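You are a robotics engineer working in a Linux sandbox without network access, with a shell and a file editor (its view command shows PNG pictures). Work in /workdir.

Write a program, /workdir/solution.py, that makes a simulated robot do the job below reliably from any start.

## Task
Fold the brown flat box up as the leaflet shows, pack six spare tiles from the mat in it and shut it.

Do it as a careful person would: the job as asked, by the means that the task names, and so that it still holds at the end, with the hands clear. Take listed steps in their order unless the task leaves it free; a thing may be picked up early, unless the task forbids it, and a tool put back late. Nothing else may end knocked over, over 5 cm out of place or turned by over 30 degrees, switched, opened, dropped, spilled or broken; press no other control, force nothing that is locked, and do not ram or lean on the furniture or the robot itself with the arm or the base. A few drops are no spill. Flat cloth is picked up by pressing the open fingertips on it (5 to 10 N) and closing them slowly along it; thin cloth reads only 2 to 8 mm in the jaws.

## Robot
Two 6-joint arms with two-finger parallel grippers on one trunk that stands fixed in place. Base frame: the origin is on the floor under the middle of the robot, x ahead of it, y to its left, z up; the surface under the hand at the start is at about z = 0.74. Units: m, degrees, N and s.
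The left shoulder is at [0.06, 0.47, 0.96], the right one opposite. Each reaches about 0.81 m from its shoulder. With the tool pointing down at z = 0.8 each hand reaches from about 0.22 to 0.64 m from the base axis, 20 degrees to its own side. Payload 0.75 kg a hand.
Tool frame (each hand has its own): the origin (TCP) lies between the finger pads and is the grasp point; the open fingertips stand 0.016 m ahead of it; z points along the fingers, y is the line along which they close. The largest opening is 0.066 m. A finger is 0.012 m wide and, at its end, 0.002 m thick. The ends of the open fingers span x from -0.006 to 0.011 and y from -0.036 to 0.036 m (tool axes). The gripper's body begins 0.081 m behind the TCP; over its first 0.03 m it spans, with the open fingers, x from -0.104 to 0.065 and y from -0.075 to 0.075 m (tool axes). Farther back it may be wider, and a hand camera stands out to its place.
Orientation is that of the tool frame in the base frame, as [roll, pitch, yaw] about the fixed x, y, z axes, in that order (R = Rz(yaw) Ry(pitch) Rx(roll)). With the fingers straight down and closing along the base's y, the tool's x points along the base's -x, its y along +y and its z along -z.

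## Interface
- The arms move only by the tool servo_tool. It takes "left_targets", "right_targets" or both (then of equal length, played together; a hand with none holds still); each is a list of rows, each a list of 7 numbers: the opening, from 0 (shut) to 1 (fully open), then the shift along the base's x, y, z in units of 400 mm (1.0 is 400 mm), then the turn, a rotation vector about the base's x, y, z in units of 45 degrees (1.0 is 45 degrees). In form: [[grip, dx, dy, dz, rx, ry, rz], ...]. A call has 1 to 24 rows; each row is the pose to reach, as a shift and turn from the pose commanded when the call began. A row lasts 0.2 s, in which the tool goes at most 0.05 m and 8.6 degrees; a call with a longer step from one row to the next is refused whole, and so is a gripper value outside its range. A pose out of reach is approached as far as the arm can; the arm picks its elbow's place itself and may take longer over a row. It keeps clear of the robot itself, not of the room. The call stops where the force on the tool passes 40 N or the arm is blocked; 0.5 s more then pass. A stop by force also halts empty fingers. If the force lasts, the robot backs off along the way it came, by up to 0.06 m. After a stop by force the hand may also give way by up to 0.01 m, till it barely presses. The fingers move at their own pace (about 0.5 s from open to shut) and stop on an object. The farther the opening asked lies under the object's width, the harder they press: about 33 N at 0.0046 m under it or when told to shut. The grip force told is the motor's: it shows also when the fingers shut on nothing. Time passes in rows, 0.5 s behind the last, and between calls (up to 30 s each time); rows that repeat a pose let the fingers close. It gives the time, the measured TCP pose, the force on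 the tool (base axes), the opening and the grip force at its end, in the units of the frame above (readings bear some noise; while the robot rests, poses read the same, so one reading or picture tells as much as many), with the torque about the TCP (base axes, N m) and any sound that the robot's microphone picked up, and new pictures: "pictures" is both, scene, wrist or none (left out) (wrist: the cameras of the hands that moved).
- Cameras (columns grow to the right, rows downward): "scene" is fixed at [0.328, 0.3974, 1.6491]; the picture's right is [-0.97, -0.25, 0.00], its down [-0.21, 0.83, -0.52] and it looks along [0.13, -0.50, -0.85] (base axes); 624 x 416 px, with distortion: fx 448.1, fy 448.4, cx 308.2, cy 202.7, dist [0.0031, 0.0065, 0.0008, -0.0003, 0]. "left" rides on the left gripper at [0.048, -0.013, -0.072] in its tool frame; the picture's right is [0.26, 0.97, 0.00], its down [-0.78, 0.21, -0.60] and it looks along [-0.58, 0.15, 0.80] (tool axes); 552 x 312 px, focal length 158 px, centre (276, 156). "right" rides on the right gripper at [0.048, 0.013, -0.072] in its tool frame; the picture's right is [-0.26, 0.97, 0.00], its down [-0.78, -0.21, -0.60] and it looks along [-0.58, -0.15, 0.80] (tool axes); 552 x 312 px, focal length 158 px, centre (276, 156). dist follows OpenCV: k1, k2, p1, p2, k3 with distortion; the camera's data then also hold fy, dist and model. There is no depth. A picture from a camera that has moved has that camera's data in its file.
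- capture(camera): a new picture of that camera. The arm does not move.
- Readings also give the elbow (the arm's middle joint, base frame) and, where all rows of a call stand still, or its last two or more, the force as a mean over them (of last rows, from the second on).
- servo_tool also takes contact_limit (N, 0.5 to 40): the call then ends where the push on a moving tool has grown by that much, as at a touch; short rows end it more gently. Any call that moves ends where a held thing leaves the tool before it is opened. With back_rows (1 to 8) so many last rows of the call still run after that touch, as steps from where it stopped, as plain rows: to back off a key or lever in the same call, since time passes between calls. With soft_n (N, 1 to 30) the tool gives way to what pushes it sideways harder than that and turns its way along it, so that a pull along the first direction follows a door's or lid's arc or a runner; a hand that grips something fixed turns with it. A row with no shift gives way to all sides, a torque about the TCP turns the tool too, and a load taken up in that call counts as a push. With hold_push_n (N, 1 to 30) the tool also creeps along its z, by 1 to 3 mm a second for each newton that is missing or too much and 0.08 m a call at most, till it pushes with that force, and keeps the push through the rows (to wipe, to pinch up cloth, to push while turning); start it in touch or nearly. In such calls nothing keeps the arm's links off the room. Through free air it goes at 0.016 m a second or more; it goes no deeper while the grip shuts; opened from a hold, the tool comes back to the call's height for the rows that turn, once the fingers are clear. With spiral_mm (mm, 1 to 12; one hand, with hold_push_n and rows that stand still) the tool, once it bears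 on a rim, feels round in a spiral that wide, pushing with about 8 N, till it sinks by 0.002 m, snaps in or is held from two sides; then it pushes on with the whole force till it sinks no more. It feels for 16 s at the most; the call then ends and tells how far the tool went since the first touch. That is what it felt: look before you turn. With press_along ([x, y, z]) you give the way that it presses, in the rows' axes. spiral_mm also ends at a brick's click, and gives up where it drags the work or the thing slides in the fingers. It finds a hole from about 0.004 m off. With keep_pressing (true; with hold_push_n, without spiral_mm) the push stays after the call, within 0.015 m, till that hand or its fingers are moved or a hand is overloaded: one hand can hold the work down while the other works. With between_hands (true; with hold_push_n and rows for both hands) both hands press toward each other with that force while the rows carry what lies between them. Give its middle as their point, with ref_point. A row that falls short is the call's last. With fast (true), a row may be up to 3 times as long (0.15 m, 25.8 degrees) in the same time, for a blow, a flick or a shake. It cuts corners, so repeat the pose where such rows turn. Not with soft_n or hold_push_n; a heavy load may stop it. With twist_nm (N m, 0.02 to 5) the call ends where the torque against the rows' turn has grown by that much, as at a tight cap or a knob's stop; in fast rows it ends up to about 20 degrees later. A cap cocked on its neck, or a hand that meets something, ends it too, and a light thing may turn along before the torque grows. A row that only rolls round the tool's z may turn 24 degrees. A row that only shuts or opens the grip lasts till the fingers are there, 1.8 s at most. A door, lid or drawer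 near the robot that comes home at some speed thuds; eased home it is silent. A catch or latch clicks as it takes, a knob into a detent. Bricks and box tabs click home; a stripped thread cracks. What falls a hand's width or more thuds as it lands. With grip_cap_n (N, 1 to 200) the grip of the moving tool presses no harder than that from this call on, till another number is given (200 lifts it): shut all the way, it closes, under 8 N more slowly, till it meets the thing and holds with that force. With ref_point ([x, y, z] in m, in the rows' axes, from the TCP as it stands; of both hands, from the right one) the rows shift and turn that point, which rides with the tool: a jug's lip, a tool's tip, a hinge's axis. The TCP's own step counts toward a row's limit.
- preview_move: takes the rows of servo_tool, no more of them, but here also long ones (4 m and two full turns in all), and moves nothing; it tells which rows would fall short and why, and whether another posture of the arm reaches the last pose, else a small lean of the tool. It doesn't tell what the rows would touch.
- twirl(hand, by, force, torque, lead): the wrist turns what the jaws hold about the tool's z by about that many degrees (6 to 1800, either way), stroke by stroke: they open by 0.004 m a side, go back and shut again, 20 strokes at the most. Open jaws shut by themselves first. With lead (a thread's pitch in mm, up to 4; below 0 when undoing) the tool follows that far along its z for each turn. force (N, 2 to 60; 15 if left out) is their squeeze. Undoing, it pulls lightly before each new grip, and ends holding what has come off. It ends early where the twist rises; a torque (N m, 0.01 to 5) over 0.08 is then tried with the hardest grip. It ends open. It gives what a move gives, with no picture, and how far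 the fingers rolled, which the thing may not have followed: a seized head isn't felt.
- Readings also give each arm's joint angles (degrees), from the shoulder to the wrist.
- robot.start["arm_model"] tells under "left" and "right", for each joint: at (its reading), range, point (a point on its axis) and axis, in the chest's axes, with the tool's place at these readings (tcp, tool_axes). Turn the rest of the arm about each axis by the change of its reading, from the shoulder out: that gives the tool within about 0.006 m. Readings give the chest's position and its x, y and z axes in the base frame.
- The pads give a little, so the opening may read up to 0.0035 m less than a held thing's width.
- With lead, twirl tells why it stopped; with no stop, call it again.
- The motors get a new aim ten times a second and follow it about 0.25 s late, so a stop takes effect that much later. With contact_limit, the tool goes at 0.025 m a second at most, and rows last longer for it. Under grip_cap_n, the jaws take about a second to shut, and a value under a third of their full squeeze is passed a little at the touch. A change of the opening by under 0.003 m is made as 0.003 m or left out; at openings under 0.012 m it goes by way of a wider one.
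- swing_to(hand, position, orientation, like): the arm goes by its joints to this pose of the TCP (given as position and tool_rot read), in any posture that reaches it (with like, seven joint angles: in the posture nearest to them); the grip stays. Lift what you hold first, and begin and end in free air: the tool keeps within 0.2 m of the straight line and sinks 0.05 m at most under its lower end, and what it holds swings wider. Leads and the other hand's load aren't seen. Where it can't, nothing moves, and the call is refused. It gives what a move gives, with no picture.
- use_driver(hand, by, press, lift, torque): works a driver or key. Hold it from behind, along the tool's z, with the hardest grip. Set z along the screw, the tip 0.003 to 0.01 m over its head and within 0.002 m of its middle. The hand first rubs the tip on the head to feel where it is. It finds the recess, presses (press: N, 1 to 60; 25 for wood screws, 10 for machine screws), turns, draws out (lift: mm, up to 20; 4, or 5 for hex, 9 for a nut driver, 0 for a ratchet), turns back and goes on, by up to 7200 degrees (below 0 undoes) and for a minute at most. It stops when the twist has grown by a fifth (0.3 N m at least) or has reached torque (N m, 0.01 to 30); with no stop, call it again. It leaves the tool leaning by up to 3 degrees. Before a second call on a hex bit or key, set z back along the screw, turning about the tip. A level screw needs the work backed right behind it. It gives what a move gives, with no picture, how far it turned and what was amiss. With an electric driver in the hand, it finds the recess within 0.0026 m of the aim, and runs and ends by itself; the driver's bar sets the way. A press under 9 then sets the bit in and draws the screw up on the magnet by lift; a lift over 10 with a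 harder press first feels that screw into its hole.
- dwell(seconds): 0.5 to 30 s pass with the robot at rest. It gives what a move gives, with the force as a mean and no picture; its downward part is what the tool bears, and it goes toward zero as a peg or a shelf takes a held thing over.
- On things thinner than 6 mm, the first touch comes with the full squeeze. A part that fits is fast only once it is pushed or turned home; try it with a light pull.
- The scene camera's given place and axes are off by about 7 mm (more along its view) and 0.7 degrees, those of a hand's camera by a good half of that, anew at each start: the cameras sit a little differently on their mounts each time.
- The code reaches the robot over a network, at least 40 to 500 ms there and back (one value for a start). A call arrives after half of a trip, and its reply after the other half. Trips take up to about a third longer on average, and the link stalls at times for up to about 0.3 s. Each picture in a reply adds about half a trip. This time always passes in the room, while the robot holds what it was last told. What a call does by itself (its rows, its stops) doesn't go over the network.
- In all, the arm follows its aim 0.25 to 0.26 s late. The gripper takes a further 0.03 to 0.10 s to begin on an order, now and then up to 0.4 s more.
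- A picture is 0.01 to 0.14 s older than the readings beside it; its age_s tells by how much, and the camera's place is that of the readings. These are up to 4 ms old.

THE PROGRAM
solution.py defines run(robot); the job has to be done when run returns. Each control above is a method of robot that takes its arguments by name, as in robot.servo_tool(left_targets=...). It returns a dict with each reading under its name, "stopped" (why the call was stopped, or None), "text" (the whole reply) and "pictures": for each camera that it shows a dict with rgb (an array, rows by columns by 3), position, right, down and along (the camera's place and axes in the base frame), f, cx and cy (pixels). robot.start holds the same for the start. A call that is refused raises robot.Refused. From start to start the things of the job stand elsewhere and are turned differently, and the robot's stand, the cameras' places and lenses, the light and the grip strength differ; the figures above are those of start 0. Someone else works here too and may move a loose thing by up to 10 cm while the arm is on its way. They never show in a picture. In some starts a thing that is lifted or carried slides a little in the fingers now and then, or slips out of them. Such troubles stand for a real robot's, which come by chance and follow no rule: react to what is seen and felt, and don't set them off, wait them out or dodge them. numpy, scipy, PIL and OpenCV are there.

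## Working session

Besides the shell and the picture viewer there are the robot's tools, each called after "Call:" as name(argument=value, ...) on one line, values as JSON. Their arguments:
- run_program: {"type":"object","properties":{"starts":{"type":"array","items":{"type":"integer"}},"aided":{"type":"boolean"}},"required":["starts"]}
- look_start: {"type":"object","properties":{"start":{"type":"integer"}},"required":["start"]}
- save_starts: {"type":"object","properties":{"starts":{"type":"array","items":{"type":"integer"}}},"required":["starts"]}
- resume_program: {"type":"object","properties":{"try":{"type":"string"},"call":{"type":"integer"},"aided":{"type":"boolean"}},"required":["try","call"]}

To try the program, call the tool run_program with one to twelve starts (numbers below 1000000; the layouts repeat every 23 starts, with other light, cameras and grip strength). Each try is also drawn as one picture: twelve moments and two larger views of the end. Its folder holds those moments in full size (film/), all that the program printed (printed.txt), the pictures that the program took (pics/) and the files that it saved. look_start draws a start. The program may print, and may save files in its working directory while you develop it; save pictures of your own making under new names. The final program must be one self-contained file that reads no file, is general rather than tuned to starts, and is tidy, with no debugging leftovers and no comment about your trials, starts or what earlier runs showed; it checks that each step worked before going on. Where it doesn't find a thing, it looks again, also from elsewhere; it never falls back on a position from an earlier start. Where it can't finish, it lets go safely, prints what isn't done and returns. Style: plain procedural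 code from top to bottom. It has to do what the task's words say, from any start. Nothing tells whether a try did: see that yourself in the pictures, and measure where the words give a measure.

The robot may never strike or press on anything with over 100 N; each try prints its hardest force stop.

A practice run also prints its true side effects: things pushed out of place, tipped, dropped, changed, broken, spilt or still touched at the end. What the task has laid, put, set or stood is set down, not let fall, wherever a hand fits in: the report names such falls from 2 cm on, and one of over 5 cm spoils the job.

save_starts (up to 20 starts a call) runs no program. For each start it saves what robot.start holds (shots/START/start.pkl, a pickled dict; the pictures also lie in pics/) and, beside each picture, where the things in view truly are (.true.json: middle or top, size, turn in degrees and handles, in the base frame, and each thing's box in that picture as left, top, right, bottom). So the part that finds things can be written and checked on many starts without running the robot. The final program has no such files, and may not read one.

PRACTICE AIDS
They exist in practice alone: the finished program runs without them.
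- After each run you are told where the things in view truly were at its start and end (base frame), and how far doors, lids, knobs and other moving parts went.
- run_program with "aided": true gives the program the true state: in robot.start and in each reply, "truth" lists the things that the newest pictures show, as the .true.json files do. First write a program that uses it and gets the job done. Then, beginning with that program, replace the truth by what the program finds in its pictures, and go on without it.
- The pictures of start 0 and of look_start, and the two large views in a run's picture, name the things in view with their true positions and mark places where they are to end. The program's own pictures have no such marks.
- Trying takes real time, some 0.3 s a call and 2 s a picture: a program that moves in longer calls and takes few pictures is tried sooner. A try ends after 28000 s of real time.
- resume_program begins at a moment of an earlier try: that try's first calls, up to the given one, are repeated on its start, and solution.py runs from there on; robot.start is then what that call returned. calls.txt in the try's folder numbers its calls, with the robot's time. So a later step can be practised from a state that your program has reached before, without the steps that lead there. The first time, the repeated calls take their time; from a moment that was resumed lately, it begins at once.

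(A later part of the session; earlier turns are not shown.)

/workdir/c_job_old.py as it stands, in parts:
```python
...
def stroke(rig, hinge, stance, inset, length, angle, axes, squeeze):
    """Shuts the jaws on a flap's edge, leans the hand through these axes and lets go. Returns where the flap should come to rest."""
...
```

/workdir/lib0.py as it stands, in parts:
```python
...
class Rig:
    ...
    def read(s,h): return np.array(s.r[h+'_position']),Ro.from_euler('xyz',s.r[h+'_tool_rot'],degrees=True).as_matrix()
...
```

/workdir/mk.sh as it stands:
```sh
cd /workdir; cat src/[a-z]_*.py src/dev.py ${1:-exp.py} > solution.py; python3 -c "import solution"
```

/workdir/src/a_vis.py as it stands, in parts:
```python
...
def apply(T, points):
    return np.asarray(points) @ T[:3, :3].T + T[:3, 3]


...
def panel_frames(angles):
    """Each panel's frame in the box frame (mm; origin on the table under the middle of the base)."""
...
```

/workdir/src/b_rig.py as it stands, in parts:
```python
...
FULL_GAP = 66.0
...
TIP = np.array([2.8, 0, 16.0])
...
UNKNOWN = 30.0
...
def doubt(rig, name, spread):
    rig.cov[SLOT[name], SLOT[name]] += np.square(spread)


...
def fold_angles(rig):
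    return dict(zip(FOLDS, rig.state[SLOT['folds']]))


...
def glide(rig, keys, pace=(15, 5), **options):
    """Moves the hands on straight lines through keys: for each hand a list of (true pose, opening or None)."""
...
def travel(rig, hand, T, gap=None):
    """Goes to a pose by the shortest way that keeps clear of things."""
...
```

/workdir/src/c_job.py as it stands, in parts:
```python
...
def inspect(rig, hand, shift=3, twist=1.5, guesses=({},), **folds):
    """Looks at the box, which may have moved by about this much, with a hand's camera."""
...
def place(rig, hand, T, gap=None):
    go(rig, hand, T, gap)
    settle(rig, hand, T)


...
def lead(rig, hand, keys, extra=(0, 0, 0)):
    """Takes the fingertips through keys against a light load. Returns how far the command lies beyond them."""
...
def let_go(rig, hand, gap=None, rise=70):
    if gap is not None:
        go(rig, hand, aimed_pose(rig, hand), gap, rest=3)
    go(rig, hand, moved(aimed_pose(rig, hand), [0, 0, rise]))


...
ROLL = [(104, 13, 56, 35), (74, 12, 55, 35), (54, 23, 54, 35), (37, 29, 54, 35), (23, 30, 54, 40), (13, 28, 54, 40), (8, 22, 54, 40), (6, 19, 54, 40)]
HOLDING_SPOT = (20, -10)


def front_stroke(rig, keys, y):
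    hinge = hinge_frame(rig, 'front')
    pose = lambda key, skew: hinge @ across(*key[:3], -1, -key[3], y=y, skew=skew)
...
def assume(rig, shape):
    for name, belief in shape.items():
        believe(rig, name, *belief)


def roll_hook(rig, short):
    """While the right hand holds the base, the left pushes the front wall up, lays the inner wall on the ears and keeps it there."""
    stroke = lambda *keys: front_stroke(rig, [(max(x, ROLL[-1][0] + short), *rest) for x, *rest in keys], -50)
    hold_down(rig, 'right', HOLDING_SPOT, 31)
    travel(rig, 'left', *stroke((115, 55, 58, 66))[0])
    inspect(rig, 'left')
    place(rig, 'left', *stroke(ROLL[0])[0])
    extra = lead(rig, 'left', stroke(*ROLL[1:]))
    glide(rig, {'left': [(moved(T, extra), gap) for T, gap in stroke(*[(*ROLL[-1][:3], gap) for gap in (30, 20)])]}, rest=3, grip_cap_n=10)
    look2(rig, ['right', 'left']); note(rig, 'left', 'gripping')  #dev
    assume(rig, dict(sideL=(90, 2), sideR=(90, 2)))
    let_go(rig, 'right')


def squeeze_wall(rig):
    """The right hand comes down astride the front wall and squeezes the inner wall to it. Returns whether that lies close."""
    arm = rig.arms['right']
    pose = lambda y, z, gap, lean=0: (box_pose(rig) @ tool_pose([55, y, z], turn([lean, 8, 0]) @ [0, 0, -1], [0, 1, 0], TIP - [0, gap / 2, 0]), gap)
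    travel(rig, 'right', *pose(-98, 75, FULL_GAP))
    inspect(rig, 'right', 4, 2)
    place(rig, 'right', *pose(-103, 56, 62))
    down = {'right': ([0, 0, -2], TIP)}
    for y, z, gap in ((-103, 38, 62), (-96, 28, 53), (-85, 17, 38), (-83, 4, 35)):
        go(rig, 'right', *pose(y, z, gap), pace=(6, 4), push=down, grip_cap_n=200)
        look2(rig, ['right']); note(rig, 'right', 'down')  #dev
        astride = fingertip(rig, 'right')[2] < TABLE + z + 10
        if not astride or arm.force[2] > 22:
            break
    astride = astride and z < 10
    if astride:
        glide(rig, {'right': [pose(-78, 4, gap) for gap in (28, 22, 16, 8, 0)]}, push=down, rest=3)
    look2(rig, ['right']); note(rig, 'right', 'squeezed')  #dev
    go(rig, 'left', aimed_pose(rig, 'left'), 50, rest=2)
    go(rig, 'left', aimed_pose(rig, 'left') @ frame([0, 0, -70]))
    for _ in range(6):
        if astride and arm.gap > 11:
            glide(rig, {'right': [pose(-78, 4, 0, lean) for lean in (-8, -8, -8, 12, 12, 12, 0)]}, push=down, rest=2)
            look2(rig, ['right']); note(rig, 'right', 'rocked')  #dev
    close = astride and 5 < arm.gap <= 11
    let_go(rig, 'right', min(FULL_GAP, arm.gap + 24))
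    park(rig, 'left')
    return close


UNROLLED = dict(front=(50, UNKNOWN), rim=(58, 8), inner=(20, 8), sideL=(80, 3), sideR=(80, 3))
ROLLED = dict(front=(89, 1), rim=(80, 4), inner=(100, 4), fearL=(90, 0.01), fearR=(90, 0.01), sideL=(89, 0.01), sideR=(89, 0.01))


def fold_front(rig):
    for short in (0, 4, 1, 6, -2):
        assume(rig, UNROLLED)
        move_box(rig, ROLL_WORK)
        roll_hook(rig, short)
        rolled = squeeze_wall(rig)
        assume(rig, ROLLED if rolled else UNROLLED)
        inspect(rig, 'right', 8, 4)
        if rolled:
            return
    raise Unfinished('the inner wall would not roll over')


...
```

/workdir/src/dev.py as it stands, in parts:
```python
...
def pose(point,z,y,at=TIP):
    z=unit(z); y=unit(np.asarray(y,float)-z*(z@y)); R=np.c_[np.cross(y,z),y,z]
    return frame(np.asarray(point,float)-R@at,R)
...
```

View /workdir/v/a.png

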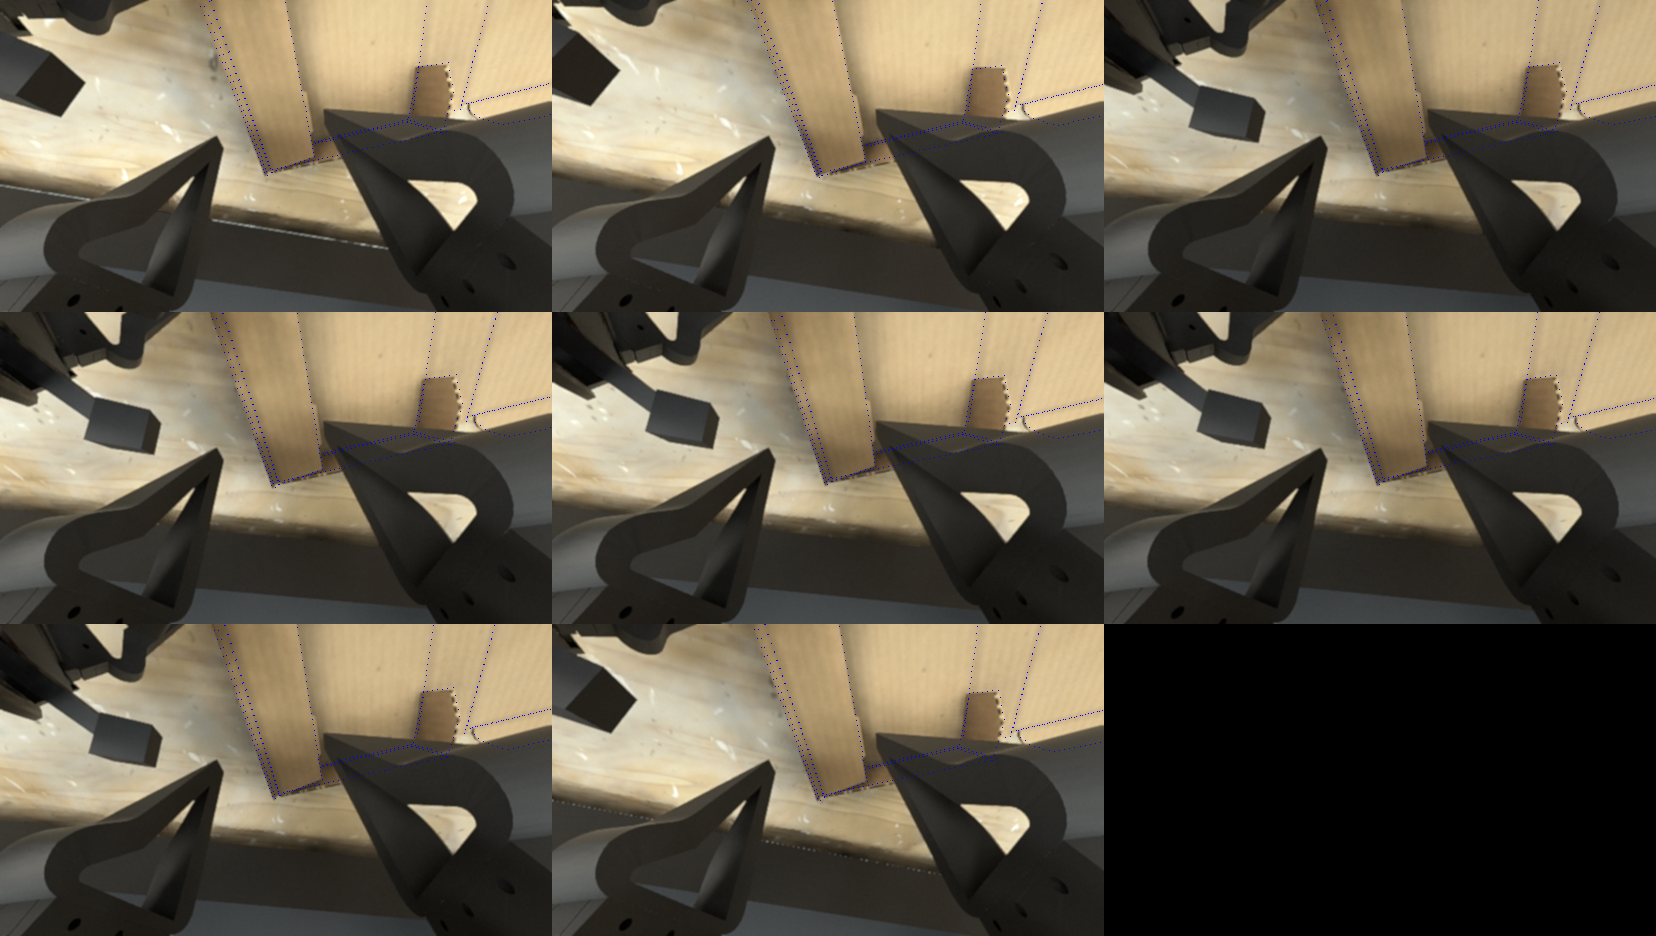

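```bash
cd /workdir && python3 - <<'E'
p='src/c_job.py'; s=open(p).read()
s=s.replace("""    assume(rig, dict(sideL=(90, 2), sideR=(90, 2)))
    let_go(rig, 'right')
""","""    assume(rig, dict(LAID_OVER[-1], sideL=(91, 0.01), sideR=(91, 0.01), fearL=(100, UNKNOWN), fearR=(100, UNKNOWN)))
    let_go(rig, 'right')
""")
s=s.replace("def squeeze_wall(rig):","def squeeze_wall(rig, shapes=({},)):")
s=s.replace("""    travel(rig, 'right', *pose(-98, 75, FULL_GAP))
    inspect(rig, 'right', 4, 2)
    place(rig, 'right', *pose(-103, 56, 62))
    down = {'right': ([0, 0, -2], TIP)}
    for y, z, gap in ((-103, 38, 62), (-96, 28, 53), (-85, 17, 38), (-83, 4, 35)):
""","""    travel(rig, 'right', *pose(-95, 75, FULL_GAP))
    inspect(rig, 'right', 4, 2, shapes)
    outer, down = max(-46, apply(panel_frames(fold_angles(rig))['inner'], [0, -165, 0])[1]) - 60, {'right': ([0, 0, -2], TIP)}
    place(rig, 'right', *pose(outer, 56, 55))
    for y, z, gap in ((outer, 35, 55), (outer / 2 - 42, 26, 47), (-84, 16, 37), (-83, 4, 35)):
""")
s=s.replace("""        if not astride or arm.force[2] > 22:
            break
""","""        if not astride or arm.force[2] > 18:
            break
""")
s=s.replace("""UNROLLED = dict(front=(50, UNKNOWN), rim=(58, 8), inner=(20, 8), sideL=(80, 3), sideR=(80, 3))
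ROLLED = dict(front=(89, 1), rim=(80, 4), inner=(100, 4), fearL=(90, 0.01), fearR=(90, 0.01), sideL=(89, 0.01), sideR=(89, 0.01))


""","")
s=s.replace("HOLDING_SPOT = (20, -10)\n","""HOLDING_SPOT = (20, -10)
UNROLLED = dict(front=(45, UNKNOWN), rim=(58, 8), inner=(10, 8), fearL=(82, 2), fearR=(82, 2), sideL=(80, 3), sideR=(80, 3))
LAID_OVER = [dict(front=(front, 4), rim=(88, 3), inner=(98 - front, 3)) for front in (64, 74, 84)]
ROLLED = dict(front=(89, 1), rim=(80, 4), inner=(100, 4), fearL=(90, 0.01), fearR=(90, 0.01), sideL=(89, 0.01), sideR=(89, 0.01))
""")
s=s.replace("rolled = squeeze_wall(rig)","rolled = squeeze_wall(rig, LAID_OVER)")
s=s.replace("""    for short in (0, 4, 1, 6, -2):
        assume(rig, UNROLLED)
""","""    for short in (1, 4, 7, 2, 10):
        assume(rig, UNROLLED)
""")
open(p,'w').write(s)
E
sh mk.sh
```

```text
(no output)
```

Call:
resume_program(try="080_start42", call=509, aided=true)

```text
start 42: the program ran to its end; ended at 1018 s after 160 calls; force stops 0; side effects: none; picture: runs/085_start42/film.png
truly, at the start (base frame, m): brown flat box middle [0.405, -0.041, 0.741], turned -161.0 degrees; spare tile middle [0.488, 0.224, 0.757], turned 106.0 degrees; brown flat box inside top [0.406, -0.043, 0.743], turned -161.0 degrees; spare tile middle [0.322, 0.188, 0.757], turned 99.0 degrees; spare tile middle [0.405, 0.206, 0.757], turned 104.0 degrees; spare tile middle [0.304, 0.27, 0.757], turned 97.0 degrees; spare tile middle [0.387, 0.288, 0.757], turned 109.0 degrees; spare tile middle [0.47, 0.306, 0.757], turned 96.0 degrees; brown flat box front wall middle [0.374, 0.049, 0.741], turned to -0.0 degrees (shut 90.0, open 0.0); brown flat box wall top middle [0.366, 0.073, 0.741], turned to -0.0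 degrees (shut 90.0, open 0.0); brown flat box right side middle [0.289, -0.081, 0.741], turned to 0.0 degrees (shut 90.0, open 0.0); brown flat box right front ear middle [0.257, 0.011, 0.741], turned to -0.0 degrees (shut 90.0, open 0.0); brown flat box inner wall middle [0.358, 0.096, 0.741], turned to 0.0 degrees (shut 90.0, open 0.0); brown flat box back wall middle [0.436, -0.132, 0.741], turned to -0.0 degrees (shut 90.0, open 0.0); brown flat box right back ear middle [0.32, -0.171, 0.741], turned to 0.0 degrees (shut 90.0, open 0.0); brown flat box left side middle [0.522, -0.002, 0.741], turned to 0.0 degrees (shut 90.0, open 0.0)
truly, at the end (base frame, m): brown flat box middle [0.386, -0.203, 0.742], turned -157.0 degrees; spare tile middle [0.488, 0.224, 0.757], turned 106.0 degrees; brown flat box inside top [0.386, -0.204, 0.743], turned -157.0 degrees; spare tile middle [0.405, 0.206, 0.757], turned 104.0 degrees; spare tile middle [0.304, 0.27, 0.757], turned 97.0 degrees; spare tile middle [0.387, 0.288, 0.757], turned 109.0 degrees; spare tile middle [0.47, 0.306, 0.757], turned 96.0 degrees; brown flat box right back ear middle [0.341, -0.298, 0.763], turned to 89.9 degrees (shut 90.0, open 0.0); brown flat box right lid wing middle [0.354, -0.421, 0.742], turned to 0.1 degrees (shut 90.0, open 0.0); brown flat box right side middle [0.292, -0.242, 0.763], turned to 89.2 degrees (shut 90.0, open 0.0); mat middle [0.396, 0.247, 0.744], turned 102.0 degrees; brown flat box lid middle [0.457, -0.375, 0.741], turned to 0.0 degrees (shut 90.0, open 0.0); brown flat box back wall middle [0.422, -0.291, 0.742], turned to -0.0 degrees (shut 90.0, open 0.0); brown flat box lid flap middle [0.49, -0.454, 0.742], turned to 0.1 degrees (shut 90.0, open 0.0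); brown flat box left back ear middle [0.486, -0.242, 0.763], turned to 81.6 degrees (shut 90.0, open 0.0); brown flat box wall top middle [0.359, -0.137, 0.784], turned to 90.7 degrees (shut 90.0, open 0.0)
truly, parts that move: brown flat box front wall turns from 90 (shut) to 0 (open) degrees: -0 at the start, -0 to 92.2 on the way, 89.3 at the end; brown flat box wall top turns from 90 (shut) to 0 (open) degrees: -0 at the start, -0 to 98.2 on the way, 90.7 at the end; brown flat box right side turns from 90 (shut) to 0 (open) degrees: 0 at the start, 0 to 92.3 on the way, 89.2 at the end; brown flat box right front ear turns from 90 (shut) to 0 (open) degrees: -0 at the start, -0 to 120.8 on the way, 89.4 at the end; brown flat box inner wall turns from 90 (shut) to 0 (open) degrees: 0 at the start, 0 to 104 on the way, 88.4 at the end; brown flat box back wall turns from 90 (shut) to 0 (open) degrees: -0 at the start, -0.8 to 0.1 on the way, -0 at the end; brown flat box right back ear turns from 90 (shut) to 0 (open) degrees: 0 at the start, 0 to 89.9 on the way, 89.9 at the end; brown flat box left side turns from 90 (shut) to 0 (open) degrees: 0 at the start, 0 to 91.9 on the way, 89.2 at the end
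```

```bash
cd /workdir && grep -v "miss {" runs/085_start42/log.txt | cut -c1-200
```

```text
MARK 509 STEP 7 rolling the front wall over t814
520 t831 moved F [ 0  0 -3] gap 61.7/0 tip [104  -5  70] sideR=78(84) fearR=81(77) bearR=90(83) front=21(45) inner=1(10) rim=59(58) fearL=82(82) box[ 1 -2]-1 t0
538 t853 lean F [-1 -6  2] gap 34.7/0 tip [ -50 -136   24] rim=62(58) fearL=82(79) sideL=78(88) box[-4 -3]+1 t0
540 t854 lean F [ 0 -8  3] gap 34.4/0 tip [ -49 -116   34] rim=81(58) front=43(45) box[-4 -3]+1 t0
542 t856 lean F [ 0 -8  3] gap 34.7/0 tip [-51 -97  42] rim=87(58) front=56(45) box[-4 -3]+1 t0
545 t858 lean F [ 0 -5  4] gap 40.3/0 tip [-51 -80  46] fearL=91(79) front=62(45) fearR=92(77) box[-4 -3]+1 t0
547 t860 lean F [  2 -12   4] gap 41.8/3 tip [-51 -71  44] fearL=105(79) front=73(45) fearR=105(77) box[-4 -3]+1 t0
551 t862 lean F [-3  6  3] gap 41.4/2 tip [-51 -65  39] fearL=116(79) rim=84(58) front=84(45) fearR=117(77) sideR=83(83) sideL=83(88) box[-4 -3]+1 t0
554 t864 lean F [-4  6  9] gap 42.0/4 tip [-51 -65  31] fearL=118(79) rim=94(58) fearR=119(77) sideR=92(83) sideL=92(88) box[-4 -3]+1 t0
557 t866 gripping F [-3  8  6] gap 35.1/9 tip [-50 -68  33] fearL=102(79) front=81(45) fearR=115(77) bearL=82(81) box[-4 -3]+1 t0
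564 t877 down F [ 6  2 19] gap 55.2/0 tip [ 56 -64  42] fearL=89(100) fearR=108(100) rim=92(86) front=80(83) inner=16(13) sideR=92(91) sideL=91(91) box[ 2 -3]+0 t0
565 t877 squeezed F [ 6  2 19] gap 55.2/0 tip [ 56 -64  42]  box[ 2 -3]+0 t0
   NOFIT 573 (46, 0.2443867349757285)
   NOFIT 574 (46, 0.24031178294579583)
MISHAP 574 the box was lost from sight
592 t922 moved F [ 1  0 -4] gap 61.7/0 tip [102  -2  69] sideR=78(85) fearR=82(83) inner=5(10) front=45(45) rim=60(58) box[ 2 -1]-1 t0
610 t944 lean F [ 1 -4  2] gap 35.1/0 tip [ -50 -134   23] sideL=78(88) box[-3 -2]+0 t0
612 t946 lean F [ 1 -7  2] gap 34.9/0 tip [ -50 -115   35] front=57(45) box[-3 -2]+0 t0
614 t947 lean F [ 1 -7  2] gap 34.9/0 tip [-50 -96  42] front=76(45) fearR=86(84) box[-3 -2]+0 t0
616 t949 lean F [ 1 -9  3] gap 40.3/0 tip [-49 -80  46] front=84(45) fearR=97(84) box[-3 -1]+1 t0
619 t952 lean F [-1  3  6] gap 41.4/2 tip [-50 -70  41] rim=72(58) front=89(45) sideR=82(85) fearR=108(84) sideL=82(88) box[-3 -1]+1 t0
623 t954 lean F [-3  7  5] gap 41.6/2 tip [-51 -65  37] rim=75(58) inner=10(10) fearR=112(84) sideR=85(85) sideL=85(88) box[-3 -1]+1 t0
626 t957 lean F [-2  2  4] gap 40.3/2 tip [-50 -65  31] rim=88(58) sideR=92(85) sideL=92(88) box[-3 -1]+1 t0
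629 t958 gripping F [-1  7  6] gap 30.7/9 tip [-50 -69  34] rim=95(58) front=84(45) fearR=100(84) box[-2 -1]+1 t0
636 t969 down F [-1 -1  4] gap 54.6/0 tip [ 57 -64  34] rim=93(81) front=86(84) inner=23(27) sideR=92(91) sideL=91(91) box[1 1]-1 t0
638 t971 down F [-1  0  4] gap 47.3/0 tip [ 57 -63  25] inner=37(27) box[0 0]-1 t0
  call 639 stopped in row 2 (left hand): the held thing left the tool; the commanded pose is now the measured one
641 t974 down F [-1  2  2] gap 37.4/1 tip [ 57 -64  12] rim=98(81) inner=46(27) box[-1  1]-2 t1
643 t976 down F [0 1 8] gap 35.1/1 tip [ 56 -64   5] inner=51(27) box[-1  1]-2 t1
645 t978 squeezed F [ 7 12 18] gap 25.0/20 tip [ 55 -68   4] inner=62(27) box[-2  1]-3 t0
649 t986 rocked F [-7 -5 11] gap 15.8/21 tip [ 56 -78   4] inner=97(27) rim=74(81) sideR=88(91) sideL=88(91) box[-4  8]-2 t0
651 t990 rocked F [-6 -4 12] gap 8.6/21 tip [ 57 -79   4] inner=104(27) rim=76(81) box[-3  5]-1 t0
  call 653 heard: click, click
MARK 656 STEP 8 seating the tabs t997
660 t1002 above rim F [-5 -2 -1] gap 65.7/0 tip [  1 -69  83] rim=81(78) inner=98(101) front=89(89) box[1 0]-1 t0
664 t1007 pressed F [-2  1 29] gap 65.5/0 tip [  0 -68  46] rim=91(78) inner=88(101) box[1 0]-1 t0
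665 t1009 let go F [ 1  0 -3] gap 65.7/0 tip [ -2 -69  82]  box[ 1 -1]+0 t0
MARK 665 t1009
MARK 669 end
```

```bash
cd /workdir && python3 - <<'E'
p='src/c_job.py'; s=open(p).read()
s=s.replace("""    extra = lead(rig, 'left', stroke(*ROLL[1:]))
""","""    lead(rig, 'left', stroke(*ROLL[1:-1]))
    glide(rig, {'left': stroke(*ROLL[-2:1:-1])}, pace=(8, 4))
    extra = lead(rig, 'left', stroke(*ROLL[3:]))
""")
s=s.replace('''    """While the right hand holds the base, the left pushes the front wall up, lays the inner wall on the ears and keeps it there."""''',
'''    """While the right hand holds the base, the left pushes the front wall up, lays the inner wall on the ears and keeps it there.
    A first stroke softens the crease, so that the second does not drag the ears inward."""''')
s=s.replace("""        inspect(rig, 'right', 8, 4)
        if rolled:""","""        doubt(rig, 'box', [8, 8, 0, 0, 0, 3])
        if rolled:""")
s=s.replace("arm.force[2] > 18","arm.force[2] > 20")
open(p,'w').write(s)
E
sh mk.sh
```

```text
(no output)
```

Call:
resume_program(try="080_start42", call=509, aided=true)

```text
start 42: the program ran to its end; ended at 970 s after 125 calls; force stops 0; side effects: none; picture: runs/086_start42/film.png
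truly, at the start (base frame, m): brown flat box middle [0.405, -0.041, 0.741], turned -161.0 degrees; spare tile middle [0.488, 0.224, 0.757], turned 106.0 degrees; brown flat box inside top [0.406, -0.043, 0.743], turned -161.0 degrees; spare tile middle [0.322, 0.188, 0.757], turned 99.0 degrees; spare tile middle [0.405, 0.206, 0.757], turned 104.0 degrees; spare tile middle [0.304, 0.27, 0.757], turned 97.0 degrees; spare tile middle [0.387, 0.288, 0.757], turned 109.0 degrees; spare tile middle [0.47, 0.306, 0.757], turned 96.0 degrees; brown flat box front wall middle [0.374, 0.049, 0.741], turned to -0.0 degrees (shut 90.0, open 0.0); brown flat box wall top middle [0.366, 0.073, 0.741], turned to -0.0 degrees (shut 90.0, open 0.0); brown flat box right side middle [0.289, -0.081, 0.741], turned to 0.0 degrees (shut 90.0, open 0.0); brown flat box right front ear middle [0.257, 0.011, 0.741], turned to -0.0 degrees (shut 90.0, open 0.0); brown flat box inner wall middle [0.358, 0.096, 0.741], turned to 0.0 degrees (shut 90.0, open 0.0); brown flat box back wall middle [0.436, -0.132, 0.741], turned to -0.0 degrees (shut 90.0, open 0.0); brown flat box right back ear middle [0.32, -0.171, 0.741], turned to 0.0 degrees (shut 90.0, open 0.0); brown flat box left side middle [0.522, -0.002, 0.741], turned to 0.0 degrees (shut 90.0, open 0.0)
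truly, at the end (base frame, m): brown flat box middle [0.39, -0.205, 0.742], turned -158.0 degrees; spare tile middle [0.488, 0.224, 0.757], turned 106.0 degrees; brown flat box inside top [0.39, -0.206, 0.743], turned -158.0 degrees; spare tile middle [0.405, 0.206, 0.757], turned 104.0 degrees; spare tile middle [0.304, 0.27, 0.757], turned 97.0 degrees; spare tile middle [0.387, 0.288, 0.757], turned 109.0 degrees; spare tile middle [0.47, 0.306, 0.757], turned 96.0 degrees; brown flat box right back ear middle [0.344, -0.299, 0.763], turned to 89.7 degrees (shut 90.0, open 0.0); brown flat box right lid wing middle [0.355, -0.422, 0.742], turned to 0.0 degrees (shut 90.0, open 0.0); brown flat box right side middle [0.295, -0.243, 0.763], turned to 89.1 degrees (shut 90.0, open 0.0); mat middle [0.396, 0.247, 0.744], turned 102.0 degrees; brown flat box lid middle [0.459, -0.378, 0.741], turned to -0.0 degrees (shut 90.0, open 0.0); brown flat box back wall middle [0.425, -0.294, 0.742], turned to -0.0 degrees (shut 90.0, open 0.0); brown flat box lid flap middle [0.491, -0.458, 0.742], turned to 0.2 degrees (shut 90.0, open 0.0); brown flat box left back ear middle [0.489, -0.245, 0.763], turned to 81.6 degrees (shut 90.0, open 0.0); brown flat box wall top middle [0.363, -0.139, 0.785], turned to 90.6 degrees (shut 90.0, open 0.0)
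truly, parts that move: brown flat box front wall turns from 90 (shut) to 0 (open) degrees: -0 at the start, -0 to 89.8 on the way, 89.3 at the end; brown flat box wall top turns from 90 (shut) to 0 (open) degrees: -0 at the start, -0 to 97.4 on the way, 90.6 at the end; brown flat box right side turns from 90 (shut) to 0 (open) degrees: 0 at the start, 0 to 91.3 on the way, 89.1 at the end; brown flat box right front ear turns from 90 (shut) to 0 (open) degrees: -0 at the start, -0 to 120.2 on the way, 89.5 at the end; brown flat box inner wall turns from 90 (shut) to 0 (open) degrees: 0 at the start, 0 to 108.6 on the way, 88.5 at the end; brown flat box back wall turns from 90 (shut) to 0 (open) degrees: -0 at the start, -0 to 0.1 on the way, -0 at the end; brown flat box right back ear turns from 90 (shut) to 0 (open) degrees: 0 at the start, 0 to 89.9 on the way, 89.7 at the end; brown flat box left side turns from 90 (shut) to 0 (open) degrees: 0 at the start, 0 to 91 on the way, 89.1 at the end
```

```bash
cd /workdir && grep -v "miss {" runs/086_start42/log.txt | cut -c1-200
```

```text
MARK 509 STEP 7 rolling the front wall over t814
520 t831 moved F [ 0  0 -3] gap 61.7/0 tip [104  -5  70] sideR=78(84) fearR=81(77) bearR=90(83) front=22(45) inner=1(10) rim=59(58) fearL=82(82) box[ 1 -2]-1 t0
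535 t849 lean F [ 1 -7  2] gap 34.7/0 tip [ -50 -135   25] rim=66(58) fearL=82(79) sideL=78(88) box[-3 -3]+1 t0
538 t852 lean F [ 0 -9  4] gap 34.4/0 tip [ -51 -112   36] rim=85(58) front=46(45) box[-3 -3]+1 t0
541 t854 lean F [-2  4  2] gap 35.1/0 tip [-51 -95  42] rim=88(58) front=58(45) box[-3 -3]+1 t0
543 t856 lean F [ 0 -9  4] gap 40.3/0 tip [-50 -79  45] fearL=95(79) front=66(45) fearR=95(77) box[-3 -3]+1 t0
545 t857 lean F [  1 -11   4] gap 41.2/1 tip [-50 -70  43] fearL=105(79) front=74(45) fearR=105(77) box[-3 -3]+1 t0
549 t860 lean F [-1 -2  6] gap 42.2/3 tip [-51 -63  38] fearL=120(79) rim=84(58) front=86(45) fearR=120(77) sideR=83(83) sideL=84(88) box[-3 -3]+1 t0
552 t865 lean F [ 0 -8  3] gap 34.9/0 tip [-50 -96  43] fearL=83(79) rim=80(58) front=63(45) sideR=78(83) fearR=82(77) sideL=79(88) box[-3 -2]+1 t0
554 t866 lean F [ 0 -8  2] gap 38.4/0 tip [-50 -80  46] fearL=93(79) rim=76(58) front=76(45) fearR=95(77) box[-3 -2]+1 t0
557 t868 lean F [-3  4  6] gap 39.5/2 tip [-51 -69  42] fearL=104(79) rim=80(58) front=83(45) fearR=106(77) sideR=81(83) sideL=82(88) box[-2 -2]+1 t0
561 t872 lean F [-3  5  3] gap 39.9/2 tip [-51 -64  38] fearL=113(79) front=89(45) fearR=115(77) sideR=85(83) sideL=85(88) box[-2 -2]+1 t0
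563 t873 lean F [-1  4  8] gap 39.9/2 tip [-51 -65  33] rim=90(58) sideR=90(83) sideL=90(88) box[-2 -2]+1 t0
566 t874 gripping F [-1  2  7] gap 29.4/9 tip [-50 -70  35] fearL=92(79) rim=95(58) front=82(45) inner=10(10) fearR=95(77) bearL=82(81) box[-2 -2]+1 t0
576 t888 down F [ 0 -1  5] gap 54.8/0 tip [ 56 -63  37] fearR=89(100) fearL=89(100) rim=92(83) front=84(84) inner=20(20) sideR=91(91) sideL=91(91) box[1 0]-1 t0
578 t890 down F [-2  0  6] gap 46.6/0 tip [ 56 -64  29] rim=87(83) inner=41(20) box[0 0]-2 t0
  call 579 stopped in row 2 (left hand): the held thing left the tool; the commanded pose is now the measured one
581 t894 down F [1 1 3] gap 37.2/1 tip [ 56 -65  16] rim=97(83) front=88(84) box[-2  3]-4 t0
583 t895 down F [-2  0  3] gap 35.3/1 tip [ 56 -68   5] inner=49(20) box[-4  2]-6 t0
585 t898 squeezed F [ 4 10 13] gap 24.6/20 tip [ 56 -71   5] rim=95(83) inner=64(20) box[-2  3]-5 t0
589 t905 rocked F [-6 -4 10] gap 17.4/15 tip [ 57 -78   4] inner=93(20) rim=76(83) box[-3  8]-3 t0
591 t909 rocked F [-6 -5  9] gap 10.1/18 tip [ 57 -80   4] inner=109(20) rim=70(83) box[-3  7]-3 t0
MARK 596 STEP 8 seating the tabs t917
599 t922 above rim F [-2 -2  1] gap 65.9/0 tip [  0 -69  85] rim=70(78) inner=108(103) front=90(88) fearL=90(90) fearR=90(90) box[1 0]-1 t0
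601 t925 pressed F [ 1  0 35] gap 64.9/0 tip [  0 -68  48]  box[1 0]-1 t0
602 t927 let go F [ 0  0 -2] gap 65.9/0 tip [  1 -68  81]  box[1 0]-1 t0
608 t934 down F [-1 -1  1] gap 54.6/0 tip [ 58 -77  31]  box[2 0]-1 t0
610 t935 down F [-1 -1  1] gap 46.6/0 tip [ 58 -70  23]  box[2 0]-1 t0
612 t936 down F [-1 -1  2] gap 37.4/0 tip [ 58 -64  13]  box[2 0]-1 t0
614 t938 down F [ 1  1 16] gap 34.9/1 tip [ 57 -63   5]  box[2 0]-1 t0
616 t940 squeezed F [ 6  8 16] gap 8.4/21 tip [ 56 -72   5] rim=74(77) box[3 1]-1 t0
626 t954 above rim F [-6 -2  0] gap 65.5/0 tip [  2 -72  83] rim=79(76) inner=100(104) box[1 1]+0 t0
  call 629 heard: click, click
629 t959 pressed F [-4  1 31] gap 65.1/0 tip [  1 -69  46] rim=90(76) inner=89(104) box[1 1]+0 t0
630 t960 let go F [ 1  0 -3] gap 65.5/0 tip [  1 -71  82]  box[1 0]+0 t0
MARK 630 t960
MARK 634 end
```

```bash
cd /workdir && sed -i 's/if astride and arm.gap > 11:/if astride and arm.gap > 9.5:/' src/c_job.py && sed -n '/STEP 12/,$p' runs/079_start31/log.txt | grep -v "miss {" | cut -c1-190; ls runs/079_start31 | grep mark | tail -12 | tr '\n' ' '
```

```text
MARK 723 STEP 12 raising the tuck flap t1273
733 t1292 shut F [-4  5 16] gap 52.8/9 tip [  2 264   0] tuck=0(10) box[-1 -2]+0 t0
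735 t1295 tipped F [-8 10 21] gap 52.4/16 tip [  2 264   3] tuck=9(10) box[-1 -2]+0 t0
736 t1297 tipped F [-8 10 22] gap 52.1/16 tip [  2 264   5] tuck=14(10) box[-1 -2]+0 t0
737 t1299 tipped F [ 1  4 25] gap 51.7/16 tip [  2 263   7] tuck=20(10) box[-1 -1]+0 t0
738 t1301 tipped F [ 2  5 22] gap 47.1/10 tip [  2 264   9] tuck=24(10) box[-2  0]+0 t0
739 t1302 tipped F [ 3  9 21] gap 46.7/8 tip [  2 263  11] tuck=29(10) box[-2  0]+0 t0
740 t1305 lean F [ 3  5 23] gap 36.1/0 tip [  2 256  12] tuck=13(10) box[-1  1]-1 t0
741 t1307 lean F [ 5  4 25] gap 25.1/0 tip [  2 250  12]  box[-1  1]-1 t0
742 t1308 lean F [ 6  6 28] gap 18.6/0 tip [  2 245  12]  box[-1  1]-1 t0
743 t1310 lean F [ 8  7 30] gap 18.2/0 tip [  2 245  11]  box[-1  1]-1 t0
753 t1326 measured tuck 10 (2 looks) F [ 2 -2  1] gap 65.7/0 tip [118 311  69]  box[-2 -2]-1 t0
761 t1343 shut F [-3  1 17] gap 57.8/8 tip [  2 261   2]  box[-2 -2]-1 t0
763 t1347 tipped F [-6  2 23] gap 56.6/16 tip [  1 260   4] tuck=23(10) box[-2 -2]-1 t0
764 t1349 tipped F [-5  4 25] gap 55.9/16 tip [  1 260   7] tuck=30(10) box[-2 -2]-1 t0
765 t1350 tipped F [ 2  1 19] gap 50.9/7 tip [  1 261   8] tuck=35(10) box[-2 -2]-1 t0
766 t1352 tipped F [ 2  5 20] gap 50.2/4 tip [  1 261  10] tuck=41(10) box[-2 -2]-1 t0
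767 t1354 tipped F [ 1  3 23] gap 47.5/0 tip [  1 259  12] tuck=18(10) box[-2 -2]-1 t0
768 t1356 lean F [ 4  3 24] gap 37.6/0 tip [  1 253  13]  box[-2 -2]-1 t0
769 t1358 lean F [ 6  1 28] gap 27.0/0 tip [  1 247  13]  box[-2 -2]-1 t0
770 t1360 lean F [ 6  3 29] gap 20.9/0 tip [  1 243  12]  box[-2 -2]-1 t0
771 t1361 lean F [ 9  3 30] gap 20.5/0 tip [  1 243  12]  box[-2 -2]-1 t0
778 t1372 measured tuck 12 (1 looks) F [ 2 -1  0] gap 65.4/0 tip [ 79 252  66]  box[-1 -2]-1 t0
787 t1390 shut F [-3  2 19] gap 57.4/9 tip [  3 260   2]  box[-1 -1]-1 t0
789 t1398 tipped F [-3  2 27] gap 56.2/15 tip [  3 260   4] tuck=27(11) box[-1 -1]-1 t0
790 t1400 tipped F [-3  5 16] gap 50.2/7 tip [  3 261   7] tuck=34(11) box[-1  0]-1 t0
791 t1401 tipped F [ 5  2 24] gap 49.4/5 tip [  3 260   8] tuck=40(11) box[-1  0]-1 t0
792 t1404 tipped F [ 4  1 26] gap 46.0/0 tip [  3 258   9] tuck=19(11) box[-1  1]-1 t0
793 t1405 tipped F [ 6  3 25] gap 47.1/0 tip [  4 258  12]  box[-1  1]-1 t0
794 t1407 lean F [ 8  0 28] gap 37.6/0 tip [  3 252  13]  box[-1  0]-1 t0
795 t1409 lean F [10  2 28] gap 27.0/0 tip [  3 246  13]  box[-1  0]-1 t0
796 t1410 lean F [ 8  3 29] gap 20.5/0 tip [  3 243  12]  box[-1  0]-1 t0
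797 t1412 lean F [ 5  3 29] gap 20.5/0 tip [  3 243  12]  box[-1  0]-1 t0
   FIX 804 tuck 19 8
807 t1428 measured tuck 13 (2 looks) F [-4  3 -1] gap 66.1/0 tip [120 311 108]  box[-2 -3]+0 t0
817 t1448 shut F [-3  2 20] gap 58.5/9 tip [  3 259   2]  box[-1 -2]-1 t0
819 t1455 tipped F [-3  0 27] gap 57.4/17 tip [  3 260   5] tuck=28(12) box[-1 -2]-1 t0
820 t1457 tipped F [-4  3 25] gap 55.9/16 tip [  3 259   7] tuck=36(12) box[-1 -2]-1 t0
821 t1459 tipped F [ 6 -2 23] gap 51.7/4 tip [  3 259   8] tuck=44(12) box[-1 -2]-1 t0
822 t1460 tipped F [ 5  0 22] gap 50.2/0 tip [  3 258  10] tuck=52(12) box[-1 -2]-1 t0
823 t1462 tipped F [ 8  1 25] gap 50.5/0 tip [  3 257  12] tuck=54(12) box[-1 -2]-1 t0
824 t1464 lean F [ 7  2 24] gap 44.5/6 tip [  3 255  15] tuck=69(12) box[-1 -2]-1 t0
825 t1466 lean F [ 5  2 24] gap 33.4/0 tip [  3 249  15] tuck=96(12) box[-1 -2]-1 t0
826 t1467 lean F [ 7  0 26] gap 21.7/0 tip [  2 243  13] tuck=119(12) box[-1 -2]-1 t0
827 t1469 lean F [ 9  4 29] gap 17.5/0 tip [  3 244  11] tuck=123(12) box[-1 -2]-1 t0
828 t1470 lean F [ 8  4 29] gap 17.5/0 tip [  3 244  11]  box[-1 -2]-1 t0
833 t1480 measured tuck 72 (1 looks) F [-4  3 -2] gap 65.7/0 tip [ 80 253  67] tuck=69(72) box[-3 -1]+0 t0
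MARK 833 STEP 13 packing the tiles t1480
844 t1501 moved F [-1  0 -2] gap 61.6/0 tip [102   3  71]  box[-2 -2]+0 t0
ferry [ 308.   -68.  -145.7    0. ]
865 t1539 gripped F [-1 -5  2] gap 44.5/22 tip [-127 -192   11]  box[-2 -2]+0 t0
869 t1547 lowered F [1 1 1] gap 44.5/22 tip [ -14 -165    5]  box[-2 -2]+0 t0
882 t1569 gripped F [0 0 5] gap 44.5/21 tip [ -18 -165    6]  box[-2 -2]+0 t0
885 t1576 lowered F [2 1 7] gap 44.5/22 tip [54 40 10]  box[-2 -2]+0 t0
889 slot (54, 40, 1) seen [56. 40.] true [[60, 40, 12]]
899 t1598 gripped F [-1 -1  5] gap 44.5/23 tip [-154 -269   10]  box[-2 -3]+0 t0
904 t1607 lowered F [-1 -2  4] gap 44.5/23 tip [ -14 -164    3]  box[-2 -3]+0 t0
916 t1629 gripped F [2 2 4] gap 44.5/22 tip [ -15 -165    6]  box[-2 -3]+0 t0
920 t1637 lowered F [ 1  0 10] gap 44.5/22 tip [-53  40   9]  box[-2 -3]+0 t0
924 slot (-54, 40, 1) seen [-52.  39.] true [[60, 39, 12], [-48, 41, 12]]
936 t1663 gripped F [ 0 -2  4] gap 44.5/22 tip [-202 -155   11]  box[-2 -2]-1 t0
939 t1670 lowered F [ 0 -6  2] gap 44.5/21 tip [ -15 -168    3]  box[-2 -2]-1 t0
950 t1690 gripped F [3 2 3] gap 44.5/22 tip [ -17 -169    6]  box[-2 -2]-1 t0
955 t1700 lowered F [0 0 7] gap 44.5/22 tip [ 1 43 10]  box[-2 -2]-1 t0
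959 slot (0, 42, 0) seen [ 2. 41.] true [[62, 42, 12], [-46, 42, 12], [9, 44, 12]]
971 t1724 gripped F [ 0 -2  3] gap 44.5/22 tip [-228 -240   13]  box[-4 -6]+0 t0
976 t1734 lowered F [-1 -2  6] gap 44.5/22 tip [  -9 -166    5]  box[-4 -6]+0 t0
988 t1756 gripped F [2 1 4] gap 44.5/22 tip [  -9 -164    5]  box[-4 -6]+0 t0
993 t1766 lowered F [ 3  0 10] gap 44.5/22 tip [ 58 -19   9]  box[-4 -6]+0 t0
997 slot (58, -18, 0) seen [ 56. -23.] true [[61, 42, 12], [-47, 42, 12], [8, 43, 12], [63, -20, 12]]
1009 t1790 gripped F [0 1 8] gap 44.5/22 tip [-179 -350   13]  box[-3 -5]+0 t0
1014 t1800 lowered F [0 1 1] gap 44.5/23 tip [ -11 -163    6]  box[-3 -5]+0 t0
1028 t1822 gripped F [3 0 4] gap 44.5/22 tip [ -12 -162    5]  box[-3 -5]+0 t0
1032 t1831 lowered F [0 1 6] gap 44.5/22 tip [ -1 -19   9]  box[-3 -5]+0 t0
1036 slot (0, -18, 0) seen [ -3. -22.] true [[62, 42, 12], [-46, 41, 12], [9, 43, 12], [65, -19, 12], [3, -19, 12]]
1047 t1854 gripped F [ 1 -2  4] gap 44.5/22 tip [-255 -321   14]  box[-4 -5]+1 t0
1053 t1865 lowered F [ 0 -4  6] gap 44.5/22 tip [  -9 -164    7]  box[-4 -5]+1 t0
1066 t1888 gripped F [-1  1  7] gap 44.5/22 tip [  -9 -163    6]  box[-4 -5]+1 t0
1069 t1896 lowered F [6 1 7] gap 44.5/23 tip [-59 -18  10]  box[-4 -5]+1 t0
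1073 slot (-58, -18, 0) seen [-61. -20.] true [[61, 42, 12], [-47, 42, 12], [8, 44, 12], [63, -20, 12], [1, -19, 12], [-57, -17, 12]]
MARK 1073 STEP 14 shutting the lid t1901
1082 t1918 moved F [ 1  1 -4] gap 61.9/0 tip [102  -8  80]  box[-5 -5]+1 t0
1089 t1931 moved F [ 0  1 -3] gap 62.3/0 tip [104  -5  80]  box[-5 -6]+0 t0
1098 t1952 held F [ 3 12 14] gap 1.9/33 tip [-101  -25   29]  box[-4 -4]-1 t0
1107 t1967 pinch F [2 1 0] gap 2.3/14 tip [ -1 266  21] tuck=66(72) box[-4 -7]+1 t0
1111 t1974 lifted F [9 3 2] gap 2.3/13 tip [ -1 105 193] tuck=52(72) lid=14(0) bearL=88(82) box[-4 -7]+2 t0
1114 t1982 rest F [ 0  0 -3] gap 40.3/0 tip [  3 206 168] tuck=61(66) bearL=83(82) box[-3 -2]-1 t0
1123 t2003 leaned F [-3  2 -1] gap 66.1/0 tip [ 99   7 118] lid=38(38) box[-5 -3]+0 t0
1134 t2022 wings in F [-7  7 -1] gap 0.0/26 tip [-98  -4 107] wingL=95(48) wingR=102(61) lid=40(38) bearR=90(88) bearL=90(82) box[-6 -2]+0 t0
1137 t2026 e33 F [-4 -1  0] gap 0.0/26 tip [-97 -21  83] wingR=104(61) lid=54(38) box[-7 -2]+0 t0
1141 t2030 e19 F [ 0  2 -3] gap 0.0/26 tip [-130  -21   94] wingR=87(87) wingL=87(87) lid=68(69) box[-7 -2]+0 t0
1150 t2046 left on F [-3 -7  1] gap 31.2/1 tip [  1 -55  81] tuck=74(64) lid=70(69) back=90(90) box[ 0 -4]+0 t0
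1156 t2055 backstop F [-4  6 -2] gap 66.1/0 tip [ 0 84 32] tuck=78(64) box[ 0 -4]+0 t0
1159 t2057 e20 F [-1 -9  2] gap 31.2/1 tip [  1 -48  78] tuck=98(64) box[ 0 -3]+0 t0
1162 t2060 e15 F [ 1 -1  3] gap 30.8/0 tip [  1 -48  69] tuck=103(64) lid=75(69) box[-1 -3]-1 t0
1166 t2063 e10 F [0 1 2] gap 31.5/2 tip [  0 -50  58] tuck=98(64) lid=80(69) box[-1 -3]-1 t0
  call 1167 stopped in row 4 (left hand): the held thing left the tool; the commanded pose is now the measured one
1170 t2068 shifted F [ 2  8 -2] gap 46.4/0 tip [  3 -65  57]  box[-2 -1]-1 t0
1173 t2072 pressed F [1 0 4] gap 46.4/2 tip [  2 -71  35] tuck=91(64) lid=90(69) box[-3 -1]-1 t0
1177 t2076 released F [ 2  6 -1] gap 46.4/0 tip [  2 -88 117]  box[-3 -1]-1 t0
1180 t2079 clear F [ 2  5 -1] gap 46.4/0 tip [  2 -89 117]  box[-3  0]-1 t0
   FIX 1187 lid 90 62
   FIX 1187 tuck 91 80
1187 t2091 lid seen 93 62 F [ 3  0 -1] gap 66.1/0 tip [139  13 196] wingR=88(80) lid=90(62) back=90(93) tuck=91(80) box[-5 -4]+0 t0
   FIX 1190 lid 90 63
   FIX 1190 tuck 91 79
  call 1191 stopped in row 4 (right hand): the force on the tool passed its limit at 49 N (the readings are from after the stop); the commanded pose is now the measured one
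MISHAP 1191 a move was cut short: stopped in row 4 (right hand): the force on the tool passed its limit at 49 N (the readings are from after the stop); the commanded pose is now the measured
   FIX 1202 lid 92 78
   FIX 1202 tuck 88 69
   FIX 1202 wingR 88 68
   FIX 1203 lid 92 77
   FIX 1203 back 90 99
   FIX 1203 tuck 88 69
   FIX 1203 wingR 88 68
   FIX 1206 lid 92 100
1206 t2142 lid seen 98 100 F [ 0  0 -3] gap 65.7/0 tip [134   8 201] wingR=88(91) lid=92(100) back=90(98) tuck=88(88) 
MARK 1206 t2142
   FIX 1217 wingR 88 77
   FIX 1217 tuck 88 70
1217 t2158 lid seen 91 88 F [0 0 2] gap 65.7/0 tip [148 -15 133] wingR=88(77) lid=92(88) tuck=88(70) back=90(91) 
   FIX 1221 wingR 88 77
   FIX 1221 tuck 88 70
1221 t2164 lid seen 94 89 F [-3  0  0] gap 65.7/0 tip [163 -43  93] back=90(94) 
   FIX 1224 tuck 88 72
1224 t2168 lid seen 88 90 F [3 2 0] gap 65.7/0 tip [102 -95 114] wingR=88(83) tuck=88(72) back=90(88) 
1226 t2172 lid seen 93 88 F [-3  0 -1] gap 65.7/0 tip [126  51 113] wingR=88(89) back=90(93) tuck=88(88) 
MARK 1229 end
mark70.pkl mark723.pkl mark753.pkl mark778.pkl mark807.pkl mark833.pkl mark844.pkl mark889.pkl mark91.pkl mark924.pkl mark959.pkl mark997.pkl 
```

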